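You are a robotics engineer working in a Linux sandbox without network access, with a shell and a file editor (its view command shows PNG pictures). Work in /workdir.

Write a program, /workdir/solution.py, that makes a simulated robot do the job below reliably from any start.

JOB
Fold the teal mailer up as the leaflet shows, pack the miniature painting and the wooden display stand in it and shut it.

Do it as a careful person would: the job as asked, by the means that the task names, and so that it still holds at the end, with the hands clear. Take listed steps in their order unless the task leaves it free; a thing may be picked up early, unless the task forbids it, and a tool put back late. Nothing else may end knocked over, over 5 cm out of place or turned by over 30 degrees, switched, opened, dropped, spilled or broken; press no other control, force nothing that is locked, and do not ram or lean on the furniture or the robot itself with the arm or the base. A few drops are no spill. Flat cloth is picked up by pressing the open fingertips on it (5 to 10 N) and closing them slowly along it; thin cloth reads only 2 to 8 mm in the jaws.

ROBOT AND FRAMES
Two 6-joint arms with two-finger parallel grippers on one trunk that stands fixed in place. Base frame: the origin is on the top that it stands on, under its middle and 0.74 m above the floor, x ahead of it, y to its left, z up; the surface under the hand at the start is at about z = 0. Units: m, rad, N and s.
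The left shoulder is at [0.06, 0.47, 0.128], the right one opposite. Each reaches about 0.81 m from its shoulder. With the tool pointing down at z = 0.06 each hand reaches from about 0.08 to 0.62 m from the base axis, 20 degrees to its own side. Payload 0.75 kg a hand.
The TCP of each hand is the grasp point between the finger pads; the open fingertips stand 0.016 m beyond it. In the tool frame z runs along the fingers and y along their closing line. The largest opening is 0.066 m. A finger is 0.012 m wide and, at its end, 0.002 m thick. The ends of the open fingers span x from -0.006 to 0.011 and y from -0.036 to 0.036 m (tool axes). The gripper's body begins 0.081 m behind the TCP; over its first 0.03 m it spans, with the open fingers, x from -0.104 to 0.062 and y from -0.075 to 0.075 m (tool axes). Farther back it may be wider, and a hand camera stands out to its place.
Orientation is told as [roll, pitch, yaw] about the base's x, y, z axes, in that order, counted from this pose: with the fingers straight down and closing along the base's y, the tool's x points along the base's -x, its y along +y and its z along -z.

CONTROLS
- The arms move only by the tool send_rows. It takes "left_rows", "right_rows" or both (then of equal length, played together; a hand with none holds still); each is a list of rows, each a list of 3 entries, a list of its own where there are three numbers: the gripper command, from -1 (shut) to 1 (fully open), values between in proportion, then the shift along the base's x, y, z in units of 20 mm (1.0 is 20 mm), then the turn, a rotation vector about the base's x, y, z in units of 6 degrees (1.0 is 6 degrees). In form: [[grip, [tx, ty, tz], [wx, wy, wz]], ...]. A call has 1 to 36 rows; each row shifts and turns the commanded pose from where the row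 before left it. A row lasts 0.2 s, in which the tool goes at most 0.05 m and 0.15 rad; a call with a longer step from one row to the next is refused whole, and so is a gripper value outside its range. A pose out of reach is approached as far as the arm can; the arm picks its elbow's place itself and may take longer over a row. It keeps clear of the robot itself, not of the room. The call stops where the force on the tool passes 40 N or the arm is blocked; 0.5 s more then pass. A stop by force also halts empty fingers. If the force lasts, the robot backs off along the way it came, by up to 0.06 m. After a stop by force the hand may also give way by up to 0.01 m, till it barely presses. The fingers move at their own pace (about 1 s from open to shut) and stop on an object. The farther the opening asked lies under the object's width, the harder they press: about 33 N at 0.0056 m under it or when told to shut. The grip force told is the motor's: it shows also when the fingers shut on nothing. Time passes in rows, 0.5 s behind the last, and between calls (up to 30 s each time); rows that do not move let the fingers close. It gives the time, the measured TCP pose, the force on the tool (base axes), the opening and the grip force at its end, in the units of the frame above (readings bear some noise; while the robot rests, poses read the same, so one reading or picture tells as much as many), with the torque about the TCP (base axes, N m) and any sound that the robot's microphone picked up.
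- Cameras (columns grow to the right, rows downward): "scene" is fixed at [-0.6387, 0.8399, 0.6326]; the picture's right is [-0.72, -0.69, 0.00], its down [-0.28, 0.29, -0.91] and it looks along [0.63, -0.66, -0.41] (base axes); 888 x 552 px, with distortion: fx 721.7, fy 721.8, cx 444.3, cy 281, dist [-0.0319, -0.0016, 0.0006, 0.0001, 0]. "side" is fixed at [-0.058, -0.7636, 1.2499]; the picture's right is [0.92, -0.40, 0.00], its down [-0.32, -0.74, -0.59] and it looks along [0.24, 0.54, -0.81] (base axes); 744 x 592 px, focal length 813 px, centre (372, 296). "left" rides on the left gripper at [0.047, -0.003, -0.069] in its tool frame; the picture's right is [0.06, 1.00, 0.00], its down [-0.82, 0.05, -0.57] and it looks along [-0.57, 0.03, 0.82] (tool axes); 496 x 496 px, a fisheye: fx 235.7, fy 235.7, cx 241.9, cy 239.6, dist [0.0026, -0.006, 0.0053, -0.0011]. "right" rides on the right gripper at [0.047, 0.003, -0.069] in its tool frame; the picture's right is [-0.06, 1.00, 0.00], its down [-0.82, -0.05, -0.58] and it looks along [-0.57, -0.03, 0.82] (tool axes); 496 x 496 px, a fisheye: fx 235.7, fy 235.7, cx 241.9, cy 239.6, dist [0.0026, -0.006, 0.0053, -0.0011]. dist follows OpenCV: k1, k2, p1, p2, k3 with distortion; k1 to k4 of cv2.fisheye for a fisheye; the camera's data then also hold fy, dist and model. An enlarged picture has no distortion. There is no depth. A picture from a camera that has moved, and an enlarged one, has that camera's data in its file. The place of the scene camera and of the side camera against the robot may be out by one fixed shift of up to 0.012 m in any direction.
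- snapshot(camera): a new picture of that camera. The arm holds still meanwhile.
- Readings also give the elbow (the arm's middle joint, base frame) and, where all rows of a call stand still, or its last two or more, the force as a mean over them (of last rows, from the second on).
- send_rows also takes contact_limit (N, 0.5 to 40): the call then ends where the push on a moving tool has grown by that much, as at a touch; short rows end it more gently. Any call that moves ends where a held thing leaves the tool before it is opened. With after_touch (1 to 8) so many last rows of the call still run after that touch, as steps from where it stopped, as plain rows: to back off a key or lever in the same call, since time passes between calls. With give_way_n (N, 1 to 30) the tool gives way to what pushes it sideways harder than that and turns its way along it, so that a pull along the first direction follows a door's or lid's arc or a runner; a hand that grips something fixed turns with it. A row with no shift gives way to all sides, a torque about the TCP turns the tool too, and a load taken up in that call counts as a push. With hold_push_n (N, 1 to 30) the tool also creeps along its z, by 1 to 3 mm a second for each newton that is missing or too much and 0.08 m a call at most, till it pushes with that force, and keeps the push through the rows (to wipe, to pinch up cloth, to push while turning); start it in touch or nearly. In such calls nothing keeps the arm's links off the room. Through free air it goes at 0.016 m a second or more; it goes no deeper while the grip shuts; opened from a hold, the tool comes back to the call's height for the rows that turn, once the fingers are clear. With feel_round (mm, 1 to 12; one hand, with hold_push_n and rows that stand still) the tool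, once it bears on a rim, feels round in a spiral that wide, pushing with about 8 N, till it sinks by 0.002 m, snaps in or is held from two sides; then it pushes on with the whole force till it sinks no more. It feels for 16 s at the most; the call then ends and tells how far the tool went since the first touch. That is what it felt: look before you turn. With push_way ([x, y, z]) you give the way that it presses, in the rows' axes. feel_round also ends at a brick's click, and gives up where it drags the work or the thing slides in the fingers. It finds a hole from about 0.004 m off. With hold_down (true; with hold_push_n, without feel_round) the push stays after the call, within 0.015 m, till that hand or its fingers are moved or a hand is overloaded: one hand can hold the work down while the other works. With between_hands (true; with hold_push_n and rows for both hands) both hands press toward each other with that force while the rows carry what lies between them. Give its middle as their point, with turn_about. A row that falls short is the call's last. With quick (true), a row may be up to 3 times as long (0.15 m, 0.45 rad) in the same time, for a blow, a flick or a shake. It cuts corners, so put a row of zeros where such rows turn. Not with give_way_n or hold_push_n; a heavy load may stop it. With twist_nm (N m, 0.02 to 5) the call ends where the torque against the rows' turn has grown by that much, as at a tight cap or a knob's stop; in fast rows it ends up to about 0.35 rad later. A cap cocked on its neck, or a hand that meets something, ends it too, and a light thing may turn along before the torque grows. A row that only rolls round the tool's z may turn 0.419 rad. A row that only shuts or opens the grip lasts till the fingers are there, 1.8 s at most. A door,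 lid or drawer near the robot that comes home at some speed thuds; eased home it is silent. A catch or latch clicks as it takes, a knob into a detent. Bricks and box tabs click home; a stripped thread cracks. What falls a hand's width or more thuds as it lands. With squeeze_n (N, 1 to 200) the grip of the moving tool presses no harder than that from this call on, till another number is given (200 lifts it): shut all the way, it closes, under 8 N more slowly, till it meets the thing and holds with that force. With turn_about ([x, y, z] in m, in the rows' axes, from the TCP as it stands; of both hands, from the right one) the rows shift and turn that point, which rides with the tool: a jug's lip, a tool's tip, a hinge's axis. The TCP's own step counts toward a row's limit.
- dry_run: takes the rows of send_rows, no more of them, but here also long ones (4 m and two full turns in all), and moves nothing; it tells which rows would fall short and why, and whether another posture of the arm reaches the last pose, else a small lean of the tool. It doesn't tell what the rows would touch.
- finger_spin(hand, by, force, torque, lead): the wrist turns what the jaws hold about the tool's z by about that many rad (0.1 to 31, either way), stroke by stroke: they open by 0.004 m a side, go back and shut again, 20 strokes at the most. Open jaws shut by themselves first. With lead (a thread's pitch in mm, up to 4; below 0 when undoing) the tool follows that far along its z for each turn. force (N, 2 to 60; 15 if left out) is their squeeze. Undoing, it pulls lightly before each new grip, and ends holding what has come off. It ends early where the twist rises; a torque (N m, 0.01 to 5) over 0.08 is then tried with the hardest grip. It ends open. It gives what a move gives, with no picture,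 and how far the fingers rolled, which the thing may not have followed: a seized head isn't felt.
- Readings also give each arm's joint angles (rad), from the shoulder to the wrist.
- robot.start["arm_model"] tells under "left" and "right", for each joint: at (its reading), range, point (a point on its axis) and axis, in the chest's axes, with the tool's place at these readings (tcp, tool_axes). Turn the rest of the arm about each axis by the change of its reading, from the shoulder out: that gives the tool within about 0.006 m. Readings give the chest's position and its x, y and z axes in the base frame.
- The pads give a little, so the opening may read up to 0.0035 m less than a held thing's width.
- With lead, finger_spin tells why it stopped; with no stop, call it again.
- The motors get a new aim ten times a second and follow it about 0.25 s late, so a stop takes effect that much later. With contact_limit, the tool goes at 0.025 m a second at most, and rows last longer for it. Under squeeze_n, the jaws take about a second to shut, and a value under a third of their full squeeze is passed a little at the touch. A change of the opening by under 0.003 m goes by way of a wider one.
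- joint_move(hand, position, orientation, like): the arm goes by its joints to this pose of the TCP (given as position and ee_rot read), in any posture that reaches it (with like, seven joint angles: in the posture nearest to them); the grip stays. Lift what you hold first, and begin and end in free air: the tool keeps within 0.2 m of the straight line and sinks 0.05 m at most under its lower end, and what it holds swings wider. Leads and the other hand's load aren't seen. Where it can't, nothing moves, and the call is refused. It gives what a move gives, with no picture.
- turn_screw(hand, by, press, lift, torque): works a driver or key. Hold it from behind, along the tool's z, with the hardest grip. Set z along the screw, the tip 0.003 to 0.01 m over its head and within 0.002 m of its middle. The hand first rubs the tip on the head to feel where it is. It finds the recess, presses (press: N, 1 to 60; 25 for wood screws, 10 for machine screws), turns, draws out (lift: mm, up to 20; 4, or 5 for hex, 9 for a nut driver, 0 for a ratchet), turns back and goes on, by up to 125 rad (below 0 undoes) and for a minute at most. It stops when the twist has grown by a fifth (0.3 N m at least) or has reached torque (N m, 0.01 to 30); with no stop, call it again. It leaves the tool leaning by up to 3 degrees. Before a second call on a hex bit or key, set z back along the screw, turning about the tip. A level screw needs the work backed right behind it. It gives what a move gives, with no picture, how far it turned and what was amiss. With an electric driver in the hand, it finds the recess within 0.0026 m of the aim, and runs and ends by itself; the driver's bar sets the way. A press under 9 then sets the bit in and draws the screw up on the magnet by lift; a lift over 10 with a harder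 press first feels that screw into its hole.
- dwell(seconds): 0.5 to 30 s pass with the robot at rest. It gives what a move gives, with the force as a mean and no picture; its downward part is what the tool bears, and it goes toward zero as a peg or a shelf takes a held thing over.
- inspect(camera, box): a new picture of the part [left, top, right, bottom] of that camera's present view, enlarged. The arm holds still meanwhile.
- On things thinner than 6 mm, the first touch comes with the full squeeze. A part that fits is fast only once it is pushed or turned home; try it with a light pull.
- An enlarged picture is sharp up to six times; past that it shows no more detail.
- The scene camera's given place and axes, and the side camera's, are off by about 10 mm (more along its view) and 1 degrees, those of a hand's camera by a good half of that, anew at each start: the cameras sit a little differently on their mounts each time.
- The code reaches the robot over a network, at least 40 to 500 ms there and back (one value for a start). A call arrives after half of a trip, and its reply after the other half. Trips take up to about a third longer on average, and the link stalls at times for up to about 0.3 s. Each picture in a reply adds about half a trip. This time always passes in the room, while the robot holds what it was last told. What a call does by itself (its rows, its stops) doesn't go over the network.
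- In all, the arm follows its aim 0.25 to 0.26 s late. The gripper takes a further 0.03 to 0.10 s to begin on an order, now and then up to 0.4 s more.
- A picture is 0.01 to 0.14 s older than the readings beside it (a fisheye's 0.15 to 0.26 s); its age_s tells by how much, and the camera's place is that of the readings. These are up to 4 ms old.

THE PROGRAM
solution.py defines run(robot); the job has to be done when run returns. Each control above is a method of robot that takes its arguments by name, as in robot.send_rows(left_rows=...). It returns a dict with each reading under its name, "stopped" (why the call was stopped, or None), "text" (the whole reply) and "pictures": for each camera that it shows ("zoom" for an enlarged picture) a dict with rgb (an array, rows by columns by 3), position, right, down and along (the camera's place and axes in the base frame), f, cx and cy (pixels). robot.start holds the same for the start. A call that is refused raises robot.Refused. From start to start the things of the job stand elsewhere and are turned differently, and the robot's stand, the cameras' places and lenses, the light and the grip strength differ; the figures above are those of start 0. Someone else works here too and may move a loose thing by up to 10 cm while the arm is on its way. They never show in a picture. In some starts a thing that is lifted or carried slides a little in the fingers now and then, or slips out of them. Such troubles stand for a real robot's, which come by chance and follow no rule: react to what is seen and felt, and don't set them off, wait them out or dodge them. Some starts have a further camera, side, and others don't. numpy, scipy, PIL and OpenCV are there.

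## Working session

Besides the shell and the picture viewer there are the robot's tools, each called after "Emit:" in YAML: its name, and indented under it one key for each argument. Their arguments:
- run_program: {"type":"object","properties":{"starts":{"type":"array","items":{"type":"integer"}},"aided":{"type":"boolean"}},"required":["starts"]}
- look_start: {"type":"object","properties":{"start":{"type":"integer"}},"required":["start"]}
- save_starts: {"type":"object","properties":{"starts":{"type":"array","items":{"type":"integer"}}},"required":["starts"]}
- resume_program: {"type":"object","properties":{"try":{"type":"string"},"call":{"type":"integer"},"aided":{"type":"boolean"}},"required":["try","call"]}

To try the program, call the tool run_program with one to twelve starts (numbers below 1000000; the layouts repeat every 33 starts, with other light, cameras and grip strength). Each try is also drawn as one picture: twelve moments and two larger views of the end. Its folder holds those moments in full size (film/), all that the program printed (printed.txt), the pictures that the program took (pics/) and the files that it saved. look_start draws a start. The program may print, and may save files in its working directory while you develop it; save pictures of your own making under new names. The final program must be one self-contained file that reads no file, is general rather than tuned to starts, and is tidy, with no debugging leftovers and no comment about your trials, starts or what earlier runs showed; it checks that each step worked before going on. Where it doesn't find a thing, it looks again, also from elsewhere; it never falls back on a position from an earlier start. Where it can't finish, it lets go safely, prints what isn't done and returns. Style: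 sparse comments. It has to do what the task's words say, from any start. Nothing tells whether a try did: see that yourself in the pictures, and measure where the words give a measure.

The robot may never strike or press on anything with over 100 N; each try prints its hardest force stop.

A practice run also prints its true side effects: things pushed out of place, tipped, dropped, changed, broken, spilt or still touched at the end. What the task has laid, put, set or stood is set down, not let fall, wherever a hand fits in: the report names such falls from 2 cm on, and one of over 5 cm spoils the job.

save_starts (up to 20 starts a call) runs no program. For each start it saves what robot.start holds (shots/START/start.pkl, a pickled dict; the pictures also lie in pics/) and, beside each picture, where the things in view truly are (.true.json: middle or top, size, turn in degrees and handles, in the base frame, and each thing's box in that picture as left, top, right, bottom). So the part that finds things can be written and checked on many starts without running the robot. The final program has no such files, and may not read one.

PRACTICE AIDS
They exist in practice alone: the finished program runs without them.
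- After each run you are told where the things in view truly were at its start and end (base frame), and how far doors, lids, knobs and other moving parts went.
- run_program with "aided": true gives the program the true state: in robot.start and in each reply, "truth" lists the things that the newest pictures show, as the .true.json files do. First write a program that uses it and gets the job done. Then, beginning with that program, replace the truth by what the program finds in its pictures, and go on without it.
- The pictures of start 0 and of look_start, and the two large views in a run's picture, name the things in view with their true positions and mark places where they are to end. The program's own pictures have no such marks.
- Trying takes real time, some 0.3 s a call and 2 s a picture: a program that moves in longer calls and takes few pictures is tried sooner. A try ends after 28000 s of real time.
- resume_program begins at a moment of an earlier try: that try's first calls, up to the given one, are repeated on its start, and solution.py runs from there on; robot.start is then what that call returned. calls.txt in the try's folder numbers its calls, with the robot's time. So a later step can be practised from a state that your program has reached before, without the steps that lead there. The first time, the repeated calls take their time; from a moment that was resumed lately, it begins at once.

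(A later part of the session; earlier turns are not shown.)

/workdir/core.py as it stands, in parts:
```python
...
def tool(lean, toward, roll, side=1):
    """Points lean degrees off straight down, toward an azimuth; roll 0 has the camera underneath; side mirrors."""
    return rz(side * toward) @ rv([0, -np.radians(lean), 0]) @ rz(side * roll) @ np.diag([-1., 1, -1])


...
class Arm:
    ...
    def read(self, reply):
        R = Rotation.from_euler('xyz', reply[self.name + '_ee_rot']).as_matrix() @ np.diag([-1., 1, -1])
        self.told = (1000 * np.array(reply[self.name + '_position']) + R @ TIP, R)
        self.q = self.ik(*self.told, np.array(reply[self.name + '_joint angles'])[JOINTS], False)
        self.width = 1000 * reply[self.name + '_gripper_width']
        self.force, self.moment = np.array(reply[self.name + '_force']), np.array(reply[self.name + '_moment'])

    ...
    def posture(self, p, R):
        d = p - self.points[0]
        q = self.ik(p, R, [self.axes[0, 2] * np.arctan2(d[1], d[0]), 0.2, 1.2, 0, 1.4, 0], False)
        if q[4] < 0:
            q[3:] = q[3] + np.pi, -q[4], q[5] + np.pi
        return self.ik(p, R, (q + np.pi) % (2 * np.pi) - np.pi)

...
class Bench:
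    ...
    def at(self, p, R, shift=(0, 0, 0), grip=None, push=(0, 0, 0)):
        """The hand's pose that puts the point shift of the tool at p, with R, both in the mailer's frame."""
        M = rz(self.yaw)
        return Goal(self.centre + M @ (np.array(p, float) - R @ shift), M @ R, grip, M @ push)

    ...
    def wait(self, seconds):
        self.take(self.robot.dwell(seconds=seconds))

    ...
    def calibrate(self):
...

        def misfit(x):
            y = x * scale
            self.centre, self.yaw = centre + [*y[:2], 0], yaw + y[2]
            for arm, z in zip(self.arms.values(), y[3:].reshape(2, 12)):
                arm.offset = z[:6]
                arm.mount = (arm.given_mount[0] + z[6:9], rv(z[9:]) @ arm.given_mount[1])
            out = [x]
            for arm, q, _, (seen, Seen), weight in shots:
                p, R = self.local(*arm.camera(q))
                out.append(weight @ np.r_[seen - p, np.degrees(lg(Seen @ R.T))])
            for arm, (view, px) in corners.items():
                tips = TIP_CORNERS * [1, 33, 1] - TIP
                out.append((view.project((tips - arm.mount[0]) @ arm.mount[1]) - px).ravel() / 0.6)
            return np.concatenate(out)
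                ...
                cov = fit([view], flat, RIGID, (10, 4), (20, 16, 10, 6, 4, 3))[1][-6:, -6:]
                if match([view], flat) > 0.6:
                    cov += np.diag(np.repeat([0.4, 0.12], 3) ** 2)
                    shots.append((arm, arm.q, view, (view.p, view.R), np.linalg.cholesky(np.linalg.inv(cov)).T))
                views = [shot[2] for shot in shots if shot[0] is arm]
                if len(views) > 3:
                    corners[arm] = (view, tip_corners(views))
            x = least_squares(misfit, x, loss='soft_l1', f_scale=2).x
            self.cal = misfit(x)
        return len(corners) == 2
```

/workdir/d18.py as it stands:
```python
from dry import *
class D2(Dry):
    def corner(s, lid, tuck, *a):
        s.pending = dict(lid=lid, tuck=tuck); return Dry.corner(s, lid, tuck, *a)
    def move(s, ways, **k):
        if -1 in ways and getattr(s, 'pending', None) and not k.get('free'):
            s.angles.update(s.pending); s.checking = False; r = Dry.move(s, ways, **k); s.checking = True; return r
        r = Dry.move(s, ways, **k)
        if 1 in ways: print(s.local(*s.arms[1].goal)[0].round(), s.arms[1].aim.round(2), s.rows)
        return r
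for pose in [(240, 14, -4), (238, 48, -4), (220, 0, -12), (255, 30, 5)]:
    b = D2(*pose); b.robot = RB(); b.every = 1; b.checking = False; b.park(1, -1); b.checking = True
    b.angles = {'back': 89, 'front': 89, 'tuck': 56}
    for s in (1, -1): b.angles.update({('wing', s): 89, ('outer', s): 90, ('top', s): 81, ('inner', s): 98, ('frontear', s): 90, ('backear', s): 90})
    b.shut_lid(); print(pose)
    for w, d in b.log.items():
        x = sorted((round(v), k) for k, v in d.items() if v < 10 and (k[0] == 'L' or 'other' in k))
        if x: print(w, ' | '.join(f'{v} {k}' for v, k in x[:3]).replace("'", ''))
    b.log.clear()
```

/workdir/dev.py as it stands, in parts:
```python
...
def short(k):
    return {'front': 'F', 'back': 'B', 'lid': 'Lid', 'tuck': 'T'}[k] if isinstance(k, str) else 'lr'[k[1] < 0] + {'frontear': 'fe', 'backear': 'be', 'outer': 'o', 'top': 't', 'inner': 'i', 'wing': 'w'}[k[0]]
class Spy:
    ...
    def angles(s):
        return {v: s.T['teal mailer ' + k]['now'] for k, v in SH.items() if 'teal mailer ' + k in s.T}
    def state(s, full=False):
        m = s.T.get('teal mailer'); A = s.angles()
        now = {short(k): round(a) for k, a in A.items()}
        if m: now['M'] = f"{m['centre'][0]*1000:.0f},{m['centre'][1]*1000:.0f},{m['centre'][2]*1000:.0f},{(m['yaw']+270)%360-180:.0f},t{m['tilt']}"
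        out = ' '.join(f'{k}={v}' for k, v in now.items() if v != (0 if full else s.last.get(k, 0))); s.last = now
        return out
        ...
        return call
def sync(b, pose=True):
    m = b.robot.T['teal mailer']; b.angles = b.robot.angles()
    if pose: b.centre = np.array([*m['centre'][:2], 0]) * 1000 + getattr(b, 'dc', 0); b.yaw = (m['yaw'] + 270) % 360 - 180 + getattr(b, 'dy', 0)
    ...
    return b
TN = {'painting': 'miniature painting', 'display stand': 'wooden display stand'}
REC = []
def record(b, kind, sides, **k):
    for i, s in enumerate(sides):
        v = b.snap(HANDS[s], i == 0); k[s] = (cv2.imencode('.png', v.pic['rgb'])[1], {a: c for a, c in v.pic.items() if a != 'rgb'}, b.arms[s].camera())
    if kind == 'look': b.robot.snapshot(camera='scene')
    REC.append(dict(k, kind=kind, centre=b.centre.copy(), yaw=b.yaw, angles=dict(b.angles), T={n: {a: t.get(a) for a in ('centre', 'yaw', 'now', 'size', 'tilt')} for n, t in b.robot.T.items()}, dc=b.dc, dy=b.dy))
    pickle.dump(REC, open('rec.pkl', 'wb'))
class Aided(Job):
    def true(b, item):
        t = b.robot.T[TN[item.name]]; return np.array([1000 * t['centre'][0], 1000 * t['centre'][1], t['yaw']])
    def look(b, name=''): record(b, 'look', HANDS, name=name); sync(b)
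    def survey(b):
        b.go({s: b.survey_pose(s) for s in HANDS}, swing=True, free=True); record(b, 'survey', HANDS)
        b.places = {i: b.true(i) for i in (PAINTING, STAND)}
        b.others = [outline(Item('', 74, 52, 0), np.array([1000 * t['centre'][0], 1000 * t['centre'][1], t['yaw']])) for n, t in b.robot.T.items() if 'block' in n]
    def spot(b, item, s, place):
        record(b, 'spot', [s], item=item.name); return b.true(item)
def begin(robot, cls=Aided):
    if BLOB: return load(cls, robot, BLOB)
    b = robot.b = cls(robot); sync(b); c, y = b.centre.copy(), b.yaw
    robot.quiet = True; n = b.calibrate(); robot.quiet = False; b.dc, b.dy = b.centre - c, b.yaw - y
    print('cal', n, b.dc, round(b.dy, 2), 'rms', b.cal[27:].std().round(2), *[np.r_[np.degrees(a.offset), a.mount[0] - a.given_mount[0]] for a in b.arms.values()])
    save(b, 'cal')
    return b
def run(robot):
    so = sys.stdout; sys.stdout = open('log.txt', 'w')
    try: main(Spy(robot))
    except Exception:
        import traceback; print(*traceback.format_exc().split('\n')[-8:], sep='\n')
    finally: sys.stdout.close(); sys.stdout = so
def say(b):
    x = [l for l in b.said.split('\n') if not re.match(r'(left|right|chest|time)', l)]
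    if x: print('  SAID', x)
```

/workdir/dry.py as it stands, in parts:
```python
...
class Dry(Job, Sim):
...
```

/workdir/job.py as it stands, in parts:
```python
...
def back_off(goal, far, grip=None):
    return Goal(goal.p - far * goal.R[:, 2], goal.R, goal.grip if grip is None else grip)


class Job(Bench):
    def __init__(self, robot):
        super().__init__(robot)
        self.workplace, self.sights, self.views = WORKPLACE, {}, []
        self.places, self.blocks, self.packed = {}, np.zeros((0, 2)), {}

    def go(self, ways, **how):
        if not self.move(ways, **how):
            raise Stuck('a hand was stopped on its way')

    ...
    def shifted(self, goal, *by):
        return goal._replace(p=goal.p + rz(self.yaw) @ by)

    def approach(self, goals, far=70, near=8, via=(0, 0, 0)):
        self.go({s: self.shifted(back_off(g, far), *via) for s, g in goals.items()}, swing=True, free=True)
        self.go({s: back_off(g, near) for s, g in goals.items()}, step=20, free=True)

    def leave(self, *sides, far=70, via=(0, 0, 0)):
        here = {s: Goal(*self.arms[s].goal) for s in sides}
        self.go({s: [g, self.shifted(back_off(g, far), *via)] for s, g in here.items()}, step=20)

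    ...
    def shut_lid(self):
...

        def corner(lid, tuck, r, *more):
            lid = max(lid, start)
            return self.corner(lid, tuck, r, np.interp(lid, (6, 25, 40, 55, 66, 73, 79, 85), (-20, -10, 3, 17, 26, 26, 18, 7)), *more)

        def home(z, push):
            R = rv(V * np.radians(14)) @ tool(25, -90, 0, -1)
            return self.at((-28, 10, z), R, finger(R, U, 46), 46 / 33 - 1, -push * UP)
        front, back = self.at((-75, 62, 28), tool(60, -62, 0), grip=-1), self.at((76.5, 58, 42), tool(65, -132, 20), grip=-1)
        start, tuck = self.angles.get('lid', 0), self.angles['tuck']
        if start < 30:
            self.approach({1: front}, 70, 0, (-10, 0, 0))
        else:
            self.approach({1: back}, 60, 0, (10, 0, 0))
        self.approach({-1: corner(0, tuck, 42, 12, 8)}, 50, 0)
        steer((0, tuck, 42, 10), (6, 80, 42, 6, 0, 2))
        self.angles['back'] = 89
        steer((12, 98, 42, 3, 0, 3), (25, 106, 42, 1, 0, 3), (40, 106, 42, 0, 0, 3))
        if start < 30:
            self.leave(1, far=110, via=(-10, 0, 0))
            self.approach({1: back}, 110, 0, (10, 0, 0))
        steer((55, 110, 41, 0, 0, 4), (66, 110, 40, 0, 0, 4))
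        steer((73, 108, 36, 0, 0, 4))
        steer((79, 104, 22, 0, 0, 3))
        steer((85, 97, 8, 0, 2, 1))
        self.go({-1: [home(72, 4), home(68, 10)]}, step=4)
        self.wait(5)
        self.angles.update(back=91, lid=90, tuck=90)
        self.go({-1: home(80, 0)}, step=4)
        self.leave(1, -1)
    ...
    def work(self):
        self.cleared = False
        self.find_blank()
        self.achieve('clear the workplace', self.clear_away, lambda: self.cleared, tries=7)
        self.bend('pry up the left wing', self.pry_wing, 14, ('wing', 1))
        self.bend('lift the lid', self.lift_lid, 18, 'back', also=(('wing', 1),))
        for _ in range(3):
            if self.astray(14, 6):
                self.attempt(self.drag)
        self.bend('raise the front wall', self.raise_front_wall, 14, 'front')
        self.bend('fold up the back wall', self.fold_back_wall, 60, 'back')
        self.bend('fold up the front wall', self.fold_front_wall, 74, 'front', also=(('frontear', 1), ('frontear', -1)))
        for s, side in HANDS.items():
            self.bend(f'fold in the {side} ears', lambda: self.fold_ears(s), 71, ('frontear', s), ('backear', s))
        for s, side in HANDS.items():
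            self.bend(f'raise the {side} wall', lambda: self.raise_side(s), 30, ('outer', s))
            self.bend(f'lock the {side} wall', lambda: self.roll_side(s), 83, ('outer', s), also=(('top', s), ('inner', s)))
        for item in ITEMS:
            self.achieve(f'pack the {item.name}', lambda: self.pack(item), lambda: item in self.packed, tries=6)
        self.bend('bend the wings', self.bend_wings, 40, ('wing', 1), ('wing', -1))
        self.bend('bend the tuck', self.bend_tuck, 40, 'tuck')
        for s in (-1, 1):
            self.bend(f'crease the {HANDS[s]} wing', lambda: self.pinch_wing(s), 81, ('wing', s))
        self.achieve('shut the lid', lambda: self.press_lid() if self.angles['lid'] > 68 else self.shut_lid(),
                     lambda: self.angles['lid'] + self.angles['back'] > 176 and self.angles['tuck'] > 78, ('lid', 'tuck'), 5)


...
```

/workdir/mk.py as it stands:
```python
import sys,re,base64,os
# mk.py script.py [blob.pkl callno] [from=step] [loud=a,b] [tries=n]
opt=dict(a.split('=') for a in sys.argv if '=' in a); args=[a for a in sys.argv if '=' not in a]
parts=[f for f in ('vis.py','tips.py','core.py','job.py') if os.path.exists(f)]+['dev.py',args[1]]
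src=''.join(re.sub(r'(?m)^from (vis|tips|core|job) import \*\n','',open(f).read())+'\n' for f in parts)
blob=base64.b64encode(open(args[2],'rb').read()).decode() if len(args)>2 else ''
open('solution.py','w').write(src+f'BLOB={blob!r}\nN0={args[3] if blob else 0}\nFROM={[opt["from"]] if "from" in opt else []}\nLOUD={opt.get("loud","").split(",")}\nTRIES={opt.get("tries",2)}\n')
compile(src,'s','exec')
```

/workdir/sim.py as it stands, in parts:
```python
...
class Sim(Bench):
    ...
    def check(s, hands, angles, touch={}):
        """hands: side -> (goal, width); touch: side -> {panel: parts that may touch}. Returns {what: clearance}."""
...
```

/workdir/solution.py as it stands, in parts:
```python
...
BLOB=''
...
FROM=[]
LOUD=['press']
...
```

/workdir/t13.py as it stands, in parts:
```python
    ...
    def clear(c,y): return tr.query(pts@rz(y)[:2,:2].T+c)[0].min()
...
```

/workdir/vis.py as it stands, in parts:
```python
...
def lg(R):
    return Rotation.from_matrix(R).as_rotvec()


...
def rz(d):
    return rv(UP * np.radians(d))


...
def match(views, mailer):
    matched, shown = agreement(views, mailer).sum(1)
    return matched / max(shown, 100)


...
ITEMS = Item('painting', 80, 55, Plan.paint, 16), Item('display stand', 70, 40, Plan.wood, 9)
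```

```bash
cd /workdir; cat > d19.py <<'E'
from dry import *
A0 = {'back': 89, 'front': 89, 'tuck': 56}
for s in (1, -1): A0.update({('wing', s): 89, ('outer', s): 90, ('top', s): 81, ('inner', s): 98, ('frontear', s): 90, ('backear', s): 90})
B = [Dry(*p) for p in [(240, 14, -4), (238, 48, -4), (220, 0, -12), (255, 30, 5), (222, 50, 4)]]
out = []
for lean in (35, 45, 55):
  for toward in (-30, -50, -70):
    for roll in (-120, -90, -60, -30, 0, 30, 60, 90, 120, 150):
        W = []
        for b in B:
            b.angles = dict(A0)
            g = b.at((-76, 62, 30), tool(lean, toward, roll), grip=-1)
            for far, lid, tuck, pitch in ((0, 6, 80, -20), (0, 40, 106, 3), (70, 40, 106, 3)):
                r = b.corner(lid, tuck, 42, pitch)
                c = b.check({1: (back_off(g, far)[:2], 0), -1: (r[:2], 33 * (r.grip + 1))}, {**A0, 'lid': lid, 'tuck': tuck})
                W += [(round(v), k) for k, v in c.items() if (k[0] == 'L' or 'other' in k) and 'tip' not in k]
        W.sort(); q = B[0].arms[1].posture(*B[0].at((-76, 62, 30), tool(lean, toward, roll))[:2])
        out.append((W[0][0], lean, toward, roll, W[:1], q.round(1)))
for o in sorted(out, key=lambda o: -o[0])[:12]: print(*o)
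E
time python3 d19.py
```

```text
26 45 -30 120 [(26, 'L rail pole')] [ 1.6  0.2  2.3 -1.3  0.7 -2.1]
20 55 -30 0 [(20, 'L rail pole')] [ 1.7  0.2  2.3 -1.6  0.8  2.4]
20 55 -30 90 [(20, 'L rail table')] [ 1.7  0.2  2.3 -1.6  0.8 -2.3]
18 45 -30 150 [(18, 'L dummy table')] [ 1.6  0.2  2.3 -1.3  0.7 -1.6]
14 45 -30 30 [(14, "L fin+1 ('inner', 1)")] [ 1.6  0.2  2.3 -1.3  0.7  2.6]
13 35 -30 -60 [(13, "L fin+1 ('inner', 1)")] [ 1.6  0.2  2.2 -0.9  0.6  0.6]
13 35 -30 120 [(13, "L fin-1 ('outer', 1)")] [ 1.5  0.1  2.2 -0.9  0.6 -2.5]
13 55 -30 -30 [(13, 'L rail pole')] [ 1.7  0.2  2.3 -1.6  0.8  1.9]
12 45 -30 -60 [(12, 'L dummy pole')] [ 1.6  0.2  2.3 -1.3  0.7  1. ]
12 55 -50 90 [(12, "L fin-1 ('frontear', 1)")] [ 1.5  0.1  2.5 -2.2  0.6 -2.1]
11 35 -30 30 [(11, "L fin+1 ('inner', 1)")] [ 1.5  0.1  2.2 -0.9  0.6  2.2]
11 45 -30 90 [(11, 'L joint')] [ 1.6  0.2  2.3 -1.3  0.7 -2.6]
real	1m0.361s
user	0m59.938s
sys	0m0.167s
```

```bash
cd /workdir; python3 - <<'E'
s=open('job.py').read()
s=s.replace("self.at((-75, 62, 28), tool(60, -62, 0), grip=-1)","self.at((-75, 62, 30), tool(45, -30, 120), grip=-1)")
old="""            self.leave(1, far=110, via=(-10, 0, 0))
            self.approach({1: back}, 110, 0, (10, 0, 0))
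"""
new="""            self.leave(1, far=60, via=(-10, 110, 0))
            self.approach({1: back}, 90, 0, (10, 40, 0))
"""
assert old in s
open('job.py','w').write(s.replace(old,new))
E
python3 d18.py
```

```text
[-92. 235. 290.] [ 1.  -0.9  2.2  0.1  1.1 -0.2] 15
[-128.   87.   79.] [ 1.8 -0.   2.3 -1.1  0.9 -2.2] 50
[-75.  62.  30.] [ 1.6  0.2  2.3 -1.3  0.7 -2.1] 57
[-122.  193.   72.] [ 1.9 -0.3  2.7 -1.1  0.9 -2.1] 114
[141. 159.  80.] [ 0.3  0.7  1.4  1.   1.7 -1.9] 147
[76. 58. 42.] [ 0.6  0.7  1.5  1.1  1.5 -1.9] 157
(240, 14, -4)
move:8 -13 L rail (wing, 1) | -12 L rail lid | -7 L dummy lid
[-87. 201. 290.] [ 1.  -0.9  2.2  0.1  1.1 -0.2] 15
[-128.   87.   79.] [ 1.9 -0.1  2.4 -1.1  0.9 -2.2] 50
[-75.  62.  30.] [ 1.6  0.1  2.4 -1.4  0.7 -2. ] 57
[-122.  193.   72.] [ 2.  -0.5  2.8 -1.   1.  -2.1] 116
[141. 159.  80.] [ 0.3  0.7  1.4  0.9  1.7 -1.9] 148
[76. 58. 42.] [ 0.5  0.7  1.6  1.1  1.5 -1.9] 158
(238, 48, -4)
move:8 -22 L dummy shoulder | -13 L rail (wing, 1) | -13 L rail tuck
[-107.  238.  290.] [ 1.  -0.9  2.2  0.1  1.1 -0.2] 15
[-128.   87.   79.] [ 1.8 -0.1  2.4 -1.1  0.8 -2.3] 51
[-75.  62.  30.] [ 1.6  0.1  2.3 -1.4  0.6 -2.1] 58
[-122.  193.   72.] [ 1.8 -0.4  2.7 -1.1  0.7 -2.3] 114
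[141. 159.  80.] [ 0.4  0.8  1.1  1.   1.8 -1.8] 148
[76. 58. 42.] [ 0.7  0.8  1.3  1.1  1.6 -1.8] 158
(220, 0, -12)
move:8 -13 L rail (wing, 1) | -13 L rail lid | -10 L rail tuck
[-70. 232. 290.] [ 1.  -0.9  2.2  0.1  1.1 -0.2] 15
[-128.   87.   79.] [ 1.8  0.1  2.2 -1.   1.  -2.2] 49
[-75.  62.  30.] [ 1.6  0.2  2.2 -1.2  0.8 -2.1] 56
[-122.  193.   72.] [ 2.  -0.2  2.6 -1.   1.  -2. ] 115
[141. 159.  80.] [ 0.3  0.6  1.6  1.   1.6 -1.9] 146
[76. 58. 42.] [ 0.5  0.6  1.7  1.2  1.4 -1.9] 156
(255, 30, 5)
move:8 -10 L rail (wing, 1) | -7 L rail lid | 4 L tip-1 front
```

```bash
cd /workdir; python3 - <<'E'
s=open('job.py').read()
old="""            self.leave(1, far=60, via=(-10, 110, 0))
            self.approach({1: back}, 90, 0, (10, 40, 0))
"""
new="""            self.go({1: [self.shifted(front, -25, 20, 30), self.shifted(front, -25, 110, 30), self.shifted(back, 45, 110, 35),
                         self.shifted(back, 45, 35, 25)]}, free=True)
            self.go({1: back}, step=20)
"""
assert old in s
open('job.py','w').write(s.replace(old,new))
s=open('d18.py').read()
s=s.replace("        r = Dry.move(s, ways, **k)\n","        r = Dry.move(s, ways, **k)\n        for w, d in s.log.items():\n            x = sorted((round(v), k) for k, v in d.items() if v < 10 and (k[0] == 'L' or 'other' in k))\n            if x: print('    ', x[:3])\n        s.log.clear()\n")
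open('d18.py','w').write(s)
E
python3 d18.py
```

```text
[-92. 235. 290.] [ 1.  -0.9  2.2  0.1  1.1 -0.2] 15
[-128.   87.   79.] [ 1.8 -0.   2.3 -1.1  0.9 -2.2] 50
[-75.  62.  30.] [ 1.6  0.2  2.3 -1.3  0.7 -2.1] 57
     [(4, 'L tip-1 front')]Traceback (most recent call last):
  File "/workdir/d18.py", line 19, in <module>
    b.shut_lid(); print(pose)
    ~~~~~~~~~~^^
  File "/workdir/job.py", line 395, in shut_lid
    self.go({1: [self.shifted(front, -25, 20, 30), self.shifted(front, -25, 110, 30), self.shifted(back, 45, 110, 35),
    ~~~~~~~^^^^^^^^^^^^^^^^^^^^^^^^^^^^^^^^^^^^^^^^^^^^^^^^^^^^^^^^^^^^^^^^^^^^^^^^^^^^^^^^^^^^^^^^^^^^^^^^^^^^^^^^^^^
                 self.shifted(back, 45, 35, 25)]}, free=True)
                 ^^^^^^^^^^^^^^^^^^^^^^^^^^^^^^^^^^^^^^^^^^^^
  File "/workdir/job.py", line 35, in go
    if not self.move(ways, **how):
           ~~~~~~~~~^^^^^^^^^^^^^
  File "/workdir/d18.py", line 8, in move
    r = Dry.move(s, ways, **k)
  File "/workdir/dry.py", line 10, in move
    plans = {h: s.arms[h].plan(w if isinstance(w, list) else [w], step, swing) for h, w in ways.items()}
                ~~~~~~~~~~~~~~^^^^^^^^^^^^^^^^^^^^^^^^^^^^^^^^^^^^^^^^^^^^^^^^
  File "/workdir/core.py", line 142, in plan
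    raise Stuck(f'the {self.name} hand does not reach {p1.round()}')
core.Stuck: the left hand does not reach [373. 173.  77.]
```

```bash
cd /workdir; python3 - <<'E'
s=open('job.py').read()
old=s[s.index("            self.go({1: [self.shifted(front, -25, 20, 30)"):s.index("            self.go({1: back}, step=20)")]
new="""            self.go({1: [self.shifted(front, -25, 20, 30), self.at((-70, 170, 70), tool(35, -50, 100)),
                         self.at((100, 170, 80), tool(50, -120, 40)), self.shifted(back, 45, 35, 25)]}, free=True)
"""
open('job.py','w').write(s.replace(old,new))
E
python3 d18.py
```

```text
[-92. 235. 290.] [ 1.  -0.9  2.2  0.1  1.1 -0.2] 15
[-128.   87.   79.] [ 1.8 -0.   2.3 -1.1  0.9 -2.2] 50
[-75.  62.  30.] [ 1.6  0.2  2.3 -1.3  0.7 -2.1] 57
     [(4, 'L tip-1 front')]Traceback (most recent call last):
  File "/workdir/d18.py", line 19, in <module>
    b.shut_lid(); print(pose)
    ~~~~~~~~~~^^
  File "/workdir/job.py", line 395, in shut_lid
    self.go({1: [self.shifted(front, -25, 20, 30), self.at((-70, 170, 70), tool(35, -50, 100)),
    ~~~~~~~^^^^^^^^^^^^^^^^^^^^^^^^^^^^^^^^^^^^^^^^^^^^^^^^^^^^^^^^^^^^^^^^^^^^^^^^^^^^^^^^^^^^
                 self.at((100, 170, 80), tool(50, -120, 40)), self.shifted(back, 45, 35, 25)]}, free=True)
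                 ^^^^^^^^^^^^^^^^^^^^^^^^^^^^^^^^^^^^^^^^^^^^^^^^^^^^^^^^^^^^^^^^^^^^^^^^^^^^^^^^^^^^^^^^^
  File "/workdir/job.py", line 35, in go
    if not self.move(ways, **how):
           ~~~~~~~~~^^^^^^^^^^^^^
  File "/workdir/d18.py", line 8, in move
    r = Dry.move(s, ways, **k)
  File "/workdir/dry.py", line 10, in move
    plans = {h: s.arms[h].plan(w if isinstance(w, list) else [w], step, swing) for h, w in ways.items()}
                ~~~~~~~~~~~~~~^^^^^^^^^^^^^^^^^^^^^^^^^^^^^^^^^^^^^^^^^^^^^^^^
  File "/workdir/core.py", line 142, in plan
    raise Stuck(f'the {self.name} hand does not reach {p1.round()}')
core.Stuck: the left hand does not reach [352. 177.  80.]
```

```bash
cd /workdir; cat > d20.py <<'E'
from dry import *
b = Dry(240, 14, -4); a = b.arms[1]
print(a.limits)
for p, t in [((-75,62,30),(45,-30,120)), ((-100,82,60),(45,-30,120)), ((-70,170,70),(35,-50,100)), ((-70,170,70),(25,-50,100)), ((0,170,70),(30,-80,70)), ((0,190,80),(35,-90,40)), ((100,170,80),(50,-120,40)), ((100,170,80),(50,-120,20)),((121,93,67),(65,-132,20))]:
    print(p, t, a.posture(*b.at(p, tool(*t))[:2]).round(2))
E
python3 d20.py
```

```text
[[-3.  -1.7  0.3 -3.   0.1 -3. ]
 [ 3.   1.2  3.   3.   2.1  3. ]]
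(-75, 62, 30) (45, -30, 120) [ 1.6  0.2  2.3 -1.3  0.7 -2.1]
(-100, 82, 60) (45, -30, 120) [ 1.7  0.   2.3 -1.2  0.8 -2.2]
(-70, 170, 70) (35, -50, 100) [ 1.3 -0.4  2.6 -0.6  0.4  2.5]
(-70, 170, 70) (25, -50, 100) [ 1.2 -0.3  2.5 -0.2  0.6  2.2]
(0, 170, 70) (30, -80, 70) [ 0.8 -0.1  2.4  0.6  0.6  0.1]
(0, 190, 80) (35, -90, 40) [ 0.6 -0.2  2.4  0.8  0.8 -0.9]
(100, 170, 80) (50, -120, 40) [ 0.4  0.4  1.8  0.9  1.3 -1.4]
(100, 170, 80) (50, -120, 20) [ 0.4  0.4  1.8  0.9  1.3 -1.8]
(121, 93, 67) (65, -132, 20) [ 0.5  0.7  1.4  1.   1.6 -1.8]
```

```bash
cd /workdir; python3 - <<'E'
s=open('job.py').read()
s=s.replace("self.at((-75, 62, 30), tool(45, -30, 120), grip=-1)","self.at((-76, 62, 30), tool(55, -30, 0), grip=-1)")
s=s.replace("tool(35, -50, 100)","tool(30, -50, 0)").replace("tool(50, -120, 40)","tool(50, -120, 20)")
open('job.py','w').write(s)
E
python3 d18.py
```

```text
[-92. 235. 290.] [ 1.  -0.9  2.2  0.1  1.1 -0.2] 15
[-136.   91.   70.] [ 1.9  0.1  2.4 -1.3  1.   2.3] 32
[-76.  62.  30.] [ 1.7  0.2  2.3 -1.6  0.8  2.4] 39
     [(4, 'L tip+1 front')]
[121.  93.  67.] [ 0.5  0.7  1.4  1.   1.6 -1.8] 115
[76. 58. 42.] [ 0.6  0.7  1.5  1.1  1.5 -1.9] 122
(240, 14, -4)
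[-87. 201. 290.] [ 1.  -0.9  2.2  0.1  1.1 -0.2] 15
[-136.   91.   70.] [ 2.  -0.   2.5 -1.3  1.   2.3] 32
[-76.  62.  30.] [ 1.7  0.2  2.4 -1.6  0.8  2.5] 39
     [(4, 'L tip+1 front')]
[121.  93.  67.] [ 0.4  0.7  1.4  1.   1.6 -1.9] 118
[76. 58. 42.] [ 0.5  0.7  1.6  1.1  1.5 -1.9] 125
(238, 48, -4)
[-107.  238.  290.] [ 1.  -0.9  2.2  0.1  1.1 -0.2] 15
[-136.   91.   70.] [ 1.9  0.   2.5 -1.4  0.9  2.3] 32
[-76.  62.  30.] [ 1.7  0.2  2.4 -1.7  0.7  2.4] 39
     [(4, 'L tip+1 front')]
[121.  93.  67.] [ 0.6  0.8  1.1  1.   1.7 -1.8] 115
[76. 58. 42.] [ 0.7  0.8  1.3  1.1  1.6 -1.8] 122
(220, 0, -12)
[-70. 232. 290.] [ 1.  -0.9  2.2  0.1  1.1 -0.2] 15
[-136.   91.   70.] [ 1.9  0.1  2.2 -1.2  1.1  2.3] 32
[-76.  62.  30.] [ 1.7  0.3  2.2 -1.4  0.9  2.4] 39
     [(4, 'L tip+1 front')]
[121.  93.  67.] [ 0.4  0.6  1.6  1.1  1.5 -1.9] 117
[76. 58. 42.] [ 0.5  0.6  1.7  1.2  1.4 -1.9] 124
(255, 30, 5)
```

```bash
cd /workdir; cp dev.py dev_old.py; python3 - <<'E'
s=open('dev.py').read()
head=s[:s.index('def sync(b')]
new='''TN = {'painting': 'miniature painting', 'display stand': 'wooden display stand'}
REC = []
def true_pose(b):
    m = b.robot.T['teal mailer']; return np.array([1000 * m['centre'][0], 1000 * m['centre'][1], (m['yaw'] + 270) % 360 - 180])
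def true_item(b, item):
    t = b.robot.T[TN[item.name]]; return np.array([1000 * t['centre'][0], 1000 * t['centre'][1], t['yaw']])
def callno(b): return b.n0 + b.robot.robot._n - 1
def save(b):
    d = {k: v for k, v in b.__dict__.items() if k not in ('robot', 'arms', 'places', 'views', 'packed', 'carrying', 'what')}; d['n0'] = callno(b)
    d['packed_'] = {i.name: v for i, v in b.packed.items()}
    pickle.dump((d, {s: a.__dict__ for s, a in b.arms.items()}, b.robot.T), open(f's{callno(b)}.pkl', 'wb'))
def load(robot):
    import base64
    d, arms, T = pickle.loads(base64.b64decode(BLOB)); b = Logged(robot); b.__dict__.update(d)
    b.packed = {i: d['packed_'][i.name] for i in ITEMS if i.name in d['packed_']}; robot.T = {**T, **robot.T}
    for s, a in arms.items(): b.arms[s].__dict__.update(a)
    return b
def record(b, kind, views, **k):
    REC.append(dict(k, kind=kind, call=callno(b), views=[(cv2.imencode('.png', v.pic['rgb'])[1], {a: c for a, c in v.pic.items() if a != 'rgb'}, v.p, v.R) for v in views],
        T={n: {a: t.get(a) for a in ('centre', 'yaw', 'now', 'size', 'tilt')} for n, t in b.robot.T.items()}, d=b.d))
    pickle.dump(REC, open('rec.pkl', 'wb'))
class Logged(Job):
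    n0, d, what, count = 0, np.zeros(3), '', 0
    def find_blank(b):
        if FROM: return b.look(b.mailer, ())
        Job.find_blank(b); b.d = np.r_[b.centre[:2], b.yaw] - true_pose(b)
        print('cal', callno(b), true_pose(b), b.d, 'sights', *[np.r_[np.linalg.norm(p), np.degrees(np.linalg.norm(lg(R)))] for p, R in b.sights.values()]); save(b)
    def achieve(b, what, *a, **k):
        if FROM and FROM[0].replace('_', ' ') not in what: return
        FROM.clear(); b.what, b.count = what, 0
        Job.achieve(b, what, *a, **k); b.what = 'drag'
        if UNTIL and UNTIL.replace('_', ' ') in what: raise KeyboardInterrupt
    def attempt(b, act, loose=()):
        if FROM and FROM[0] != 'drag': return
        FROM.clear(); b.count += 1; name = b.what if act.__name__ != 'slide_box' else 'slide'
        b.robot.quiet = not (any(l and l.replace('_', ' ') in name for l in LOUD) or b.count == 2 and 'again' in LOUD and 'clear' not in name and name != 'drag')
        Job.attempt(b, act, loose); b.robot.quiet = True
        e = np.r_[b.centre[:2], b.yaw] - true_pose(b) - b.d; A = b.robot.angles()
        off = {short(h): round(b.angles.get(h, 0) - a) for h, a in A.items() if abs(b.angles.get(h, 0) - a) > 4}
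        print(f'> {name} @{callno(b)} {b.robot.state()}', f'ERR{e}' if np.abs(e / [2.5, 2.5, 1.2]).max() > 1 else '', str(off).replace("'", '') if off else '', f'm{b.m:.2f}' if b.m < .75 else '')
        save(b); sys.stdout.flush()
    def look(b, before, loose):
        b.robot.quiet = True; guess = b.mailer
        try: Job.look(b, before, loose)
        finally:
            b.m = match(b.views, b.mailer); b.robot.snapshot(camera='scene')
            record(b, 'look', b.views, name=b.what, loose=loose, **{n: (m.centre, m.yaw, m.angles) for n, m in dict(guess=guess, before=before, found=b.mailer).items()})
    def snap(b, *sides):
        b.shots = Job.snap(b, *sides); return b.shots
    def survey(b, *items):
        try: Job.survey(b, *items)
        finally: record(b, 'survey', b.shots)
        for i in items:
            t = true_item(b, i); e = b.places[i] - t; e[2] = (e[2] + 90) % 180 - 90
            if np.abs(e).max() > 8 or b.count == 1: print('  survey', i.name, t.round(), e.round())
    def spot(b, item, s, near):
        try: place = Job.spot(b, item, s, near)
        finally: record(b, 'spot', b.shots, item=item.name, near=near)
        t = true_item(b, item); e = place - t; e[2] = (e[2] + 90) % 180 - 90
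        if np.abs(e).max() > 6: print('  spot', item.name, t.round(), e.round())
        return place
    def set_aside(b, item, *a):
        Job.set_aside(b, item, *a); print('  aside', item.name, true_item(b, item).round(), b.workplace)
    def draw_out(b, item, s):
        Job.draw_out(b, item, s); print('  drawn', item.name, true_item(b, item).round())
    def pack(b, item):
        Job.pack(b, item); t, m = true_item(b, item), true_pose(b); print('  packed', item.name, ((t - m)[:2] @ rz(m[2])[:2, :2]).round(), round((t[2] - m[2] + 90) % 180 - 90), b.packed.get(item))
def run(robot):
    so = sys.stdout; sys.stdout = open('log.txt', 'w'); spy = Spy(robot); spy.quiet = True
    b = spy.b = load(spy) if BLOB else Logged(spy)
    try:
        b.work(); b.wait(20); print('DONE', spy.time, spy.state(True))
    except KeyboardInterrupt: print('UNTIL', spy.state(True))
    except Exception:
        import traceback; print(*traceback.format_exc().split('\\n')[-6:], spy.state(True), sep='\\n')
    finally: sys.stdout.close(); sys.stdout = so
'''
open('dev.py','w').write(head+new)
open('mk.py','w').write('''import sys,re,base64,os
# mk.py [blob.pkl] [from=step] [until=step] [loud=a,b] [extra=file]
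opt=dict(a.split('=') for a in sys.argv if '=' in a); args=[a for a in sys.argv if '=' not in a]
src=''.join(re.sub(r'(?m)^from (vis|tips|core|job) import \\*\\n','',open(f).read())+'\\n' for f in ['vis.py','tips.py','core.py','job.py','dev.py']+opt.get('extra','').split())
blob=base64.b64encode(open(args[1],'rb').read()).decode() if len(args)>1 else ''
open('solution.py','w').write(src+f'BLOB={blob!r}\\nFROM={[opt["from"]] if "from" in opt else []}\\nLOUD={opt.get("loud","").split(",")}\\nUNTIL={opt.get("until","")!r}\\n')
compile(src,'s','exec')
''')
s=open('core.py').read()
s=s.replace("            self.cal = misfit(x)\n","            misfit(x)\n")
open('core.py','w').write(s)
s=open('job.py').read()
s=s.replace("        self.cleared = False\n        self.find_blank()","        self.find_blank()")
s=s.replace("self.places, self.blocks, self.packed = {}, np.zeros((0, 2)), {}","self.places, self.blocks, self.packed, self.cleared = {}, np.zeros((0, 2)), {}, False")
open('job.py','w').write(s)
E
python3 mk.py loud=drag,again; ls runs | tail -8
```

```text
074_start23
075_start23
076_start12
076_start19
076_start20
076_start21
076_start31
076_start4
```

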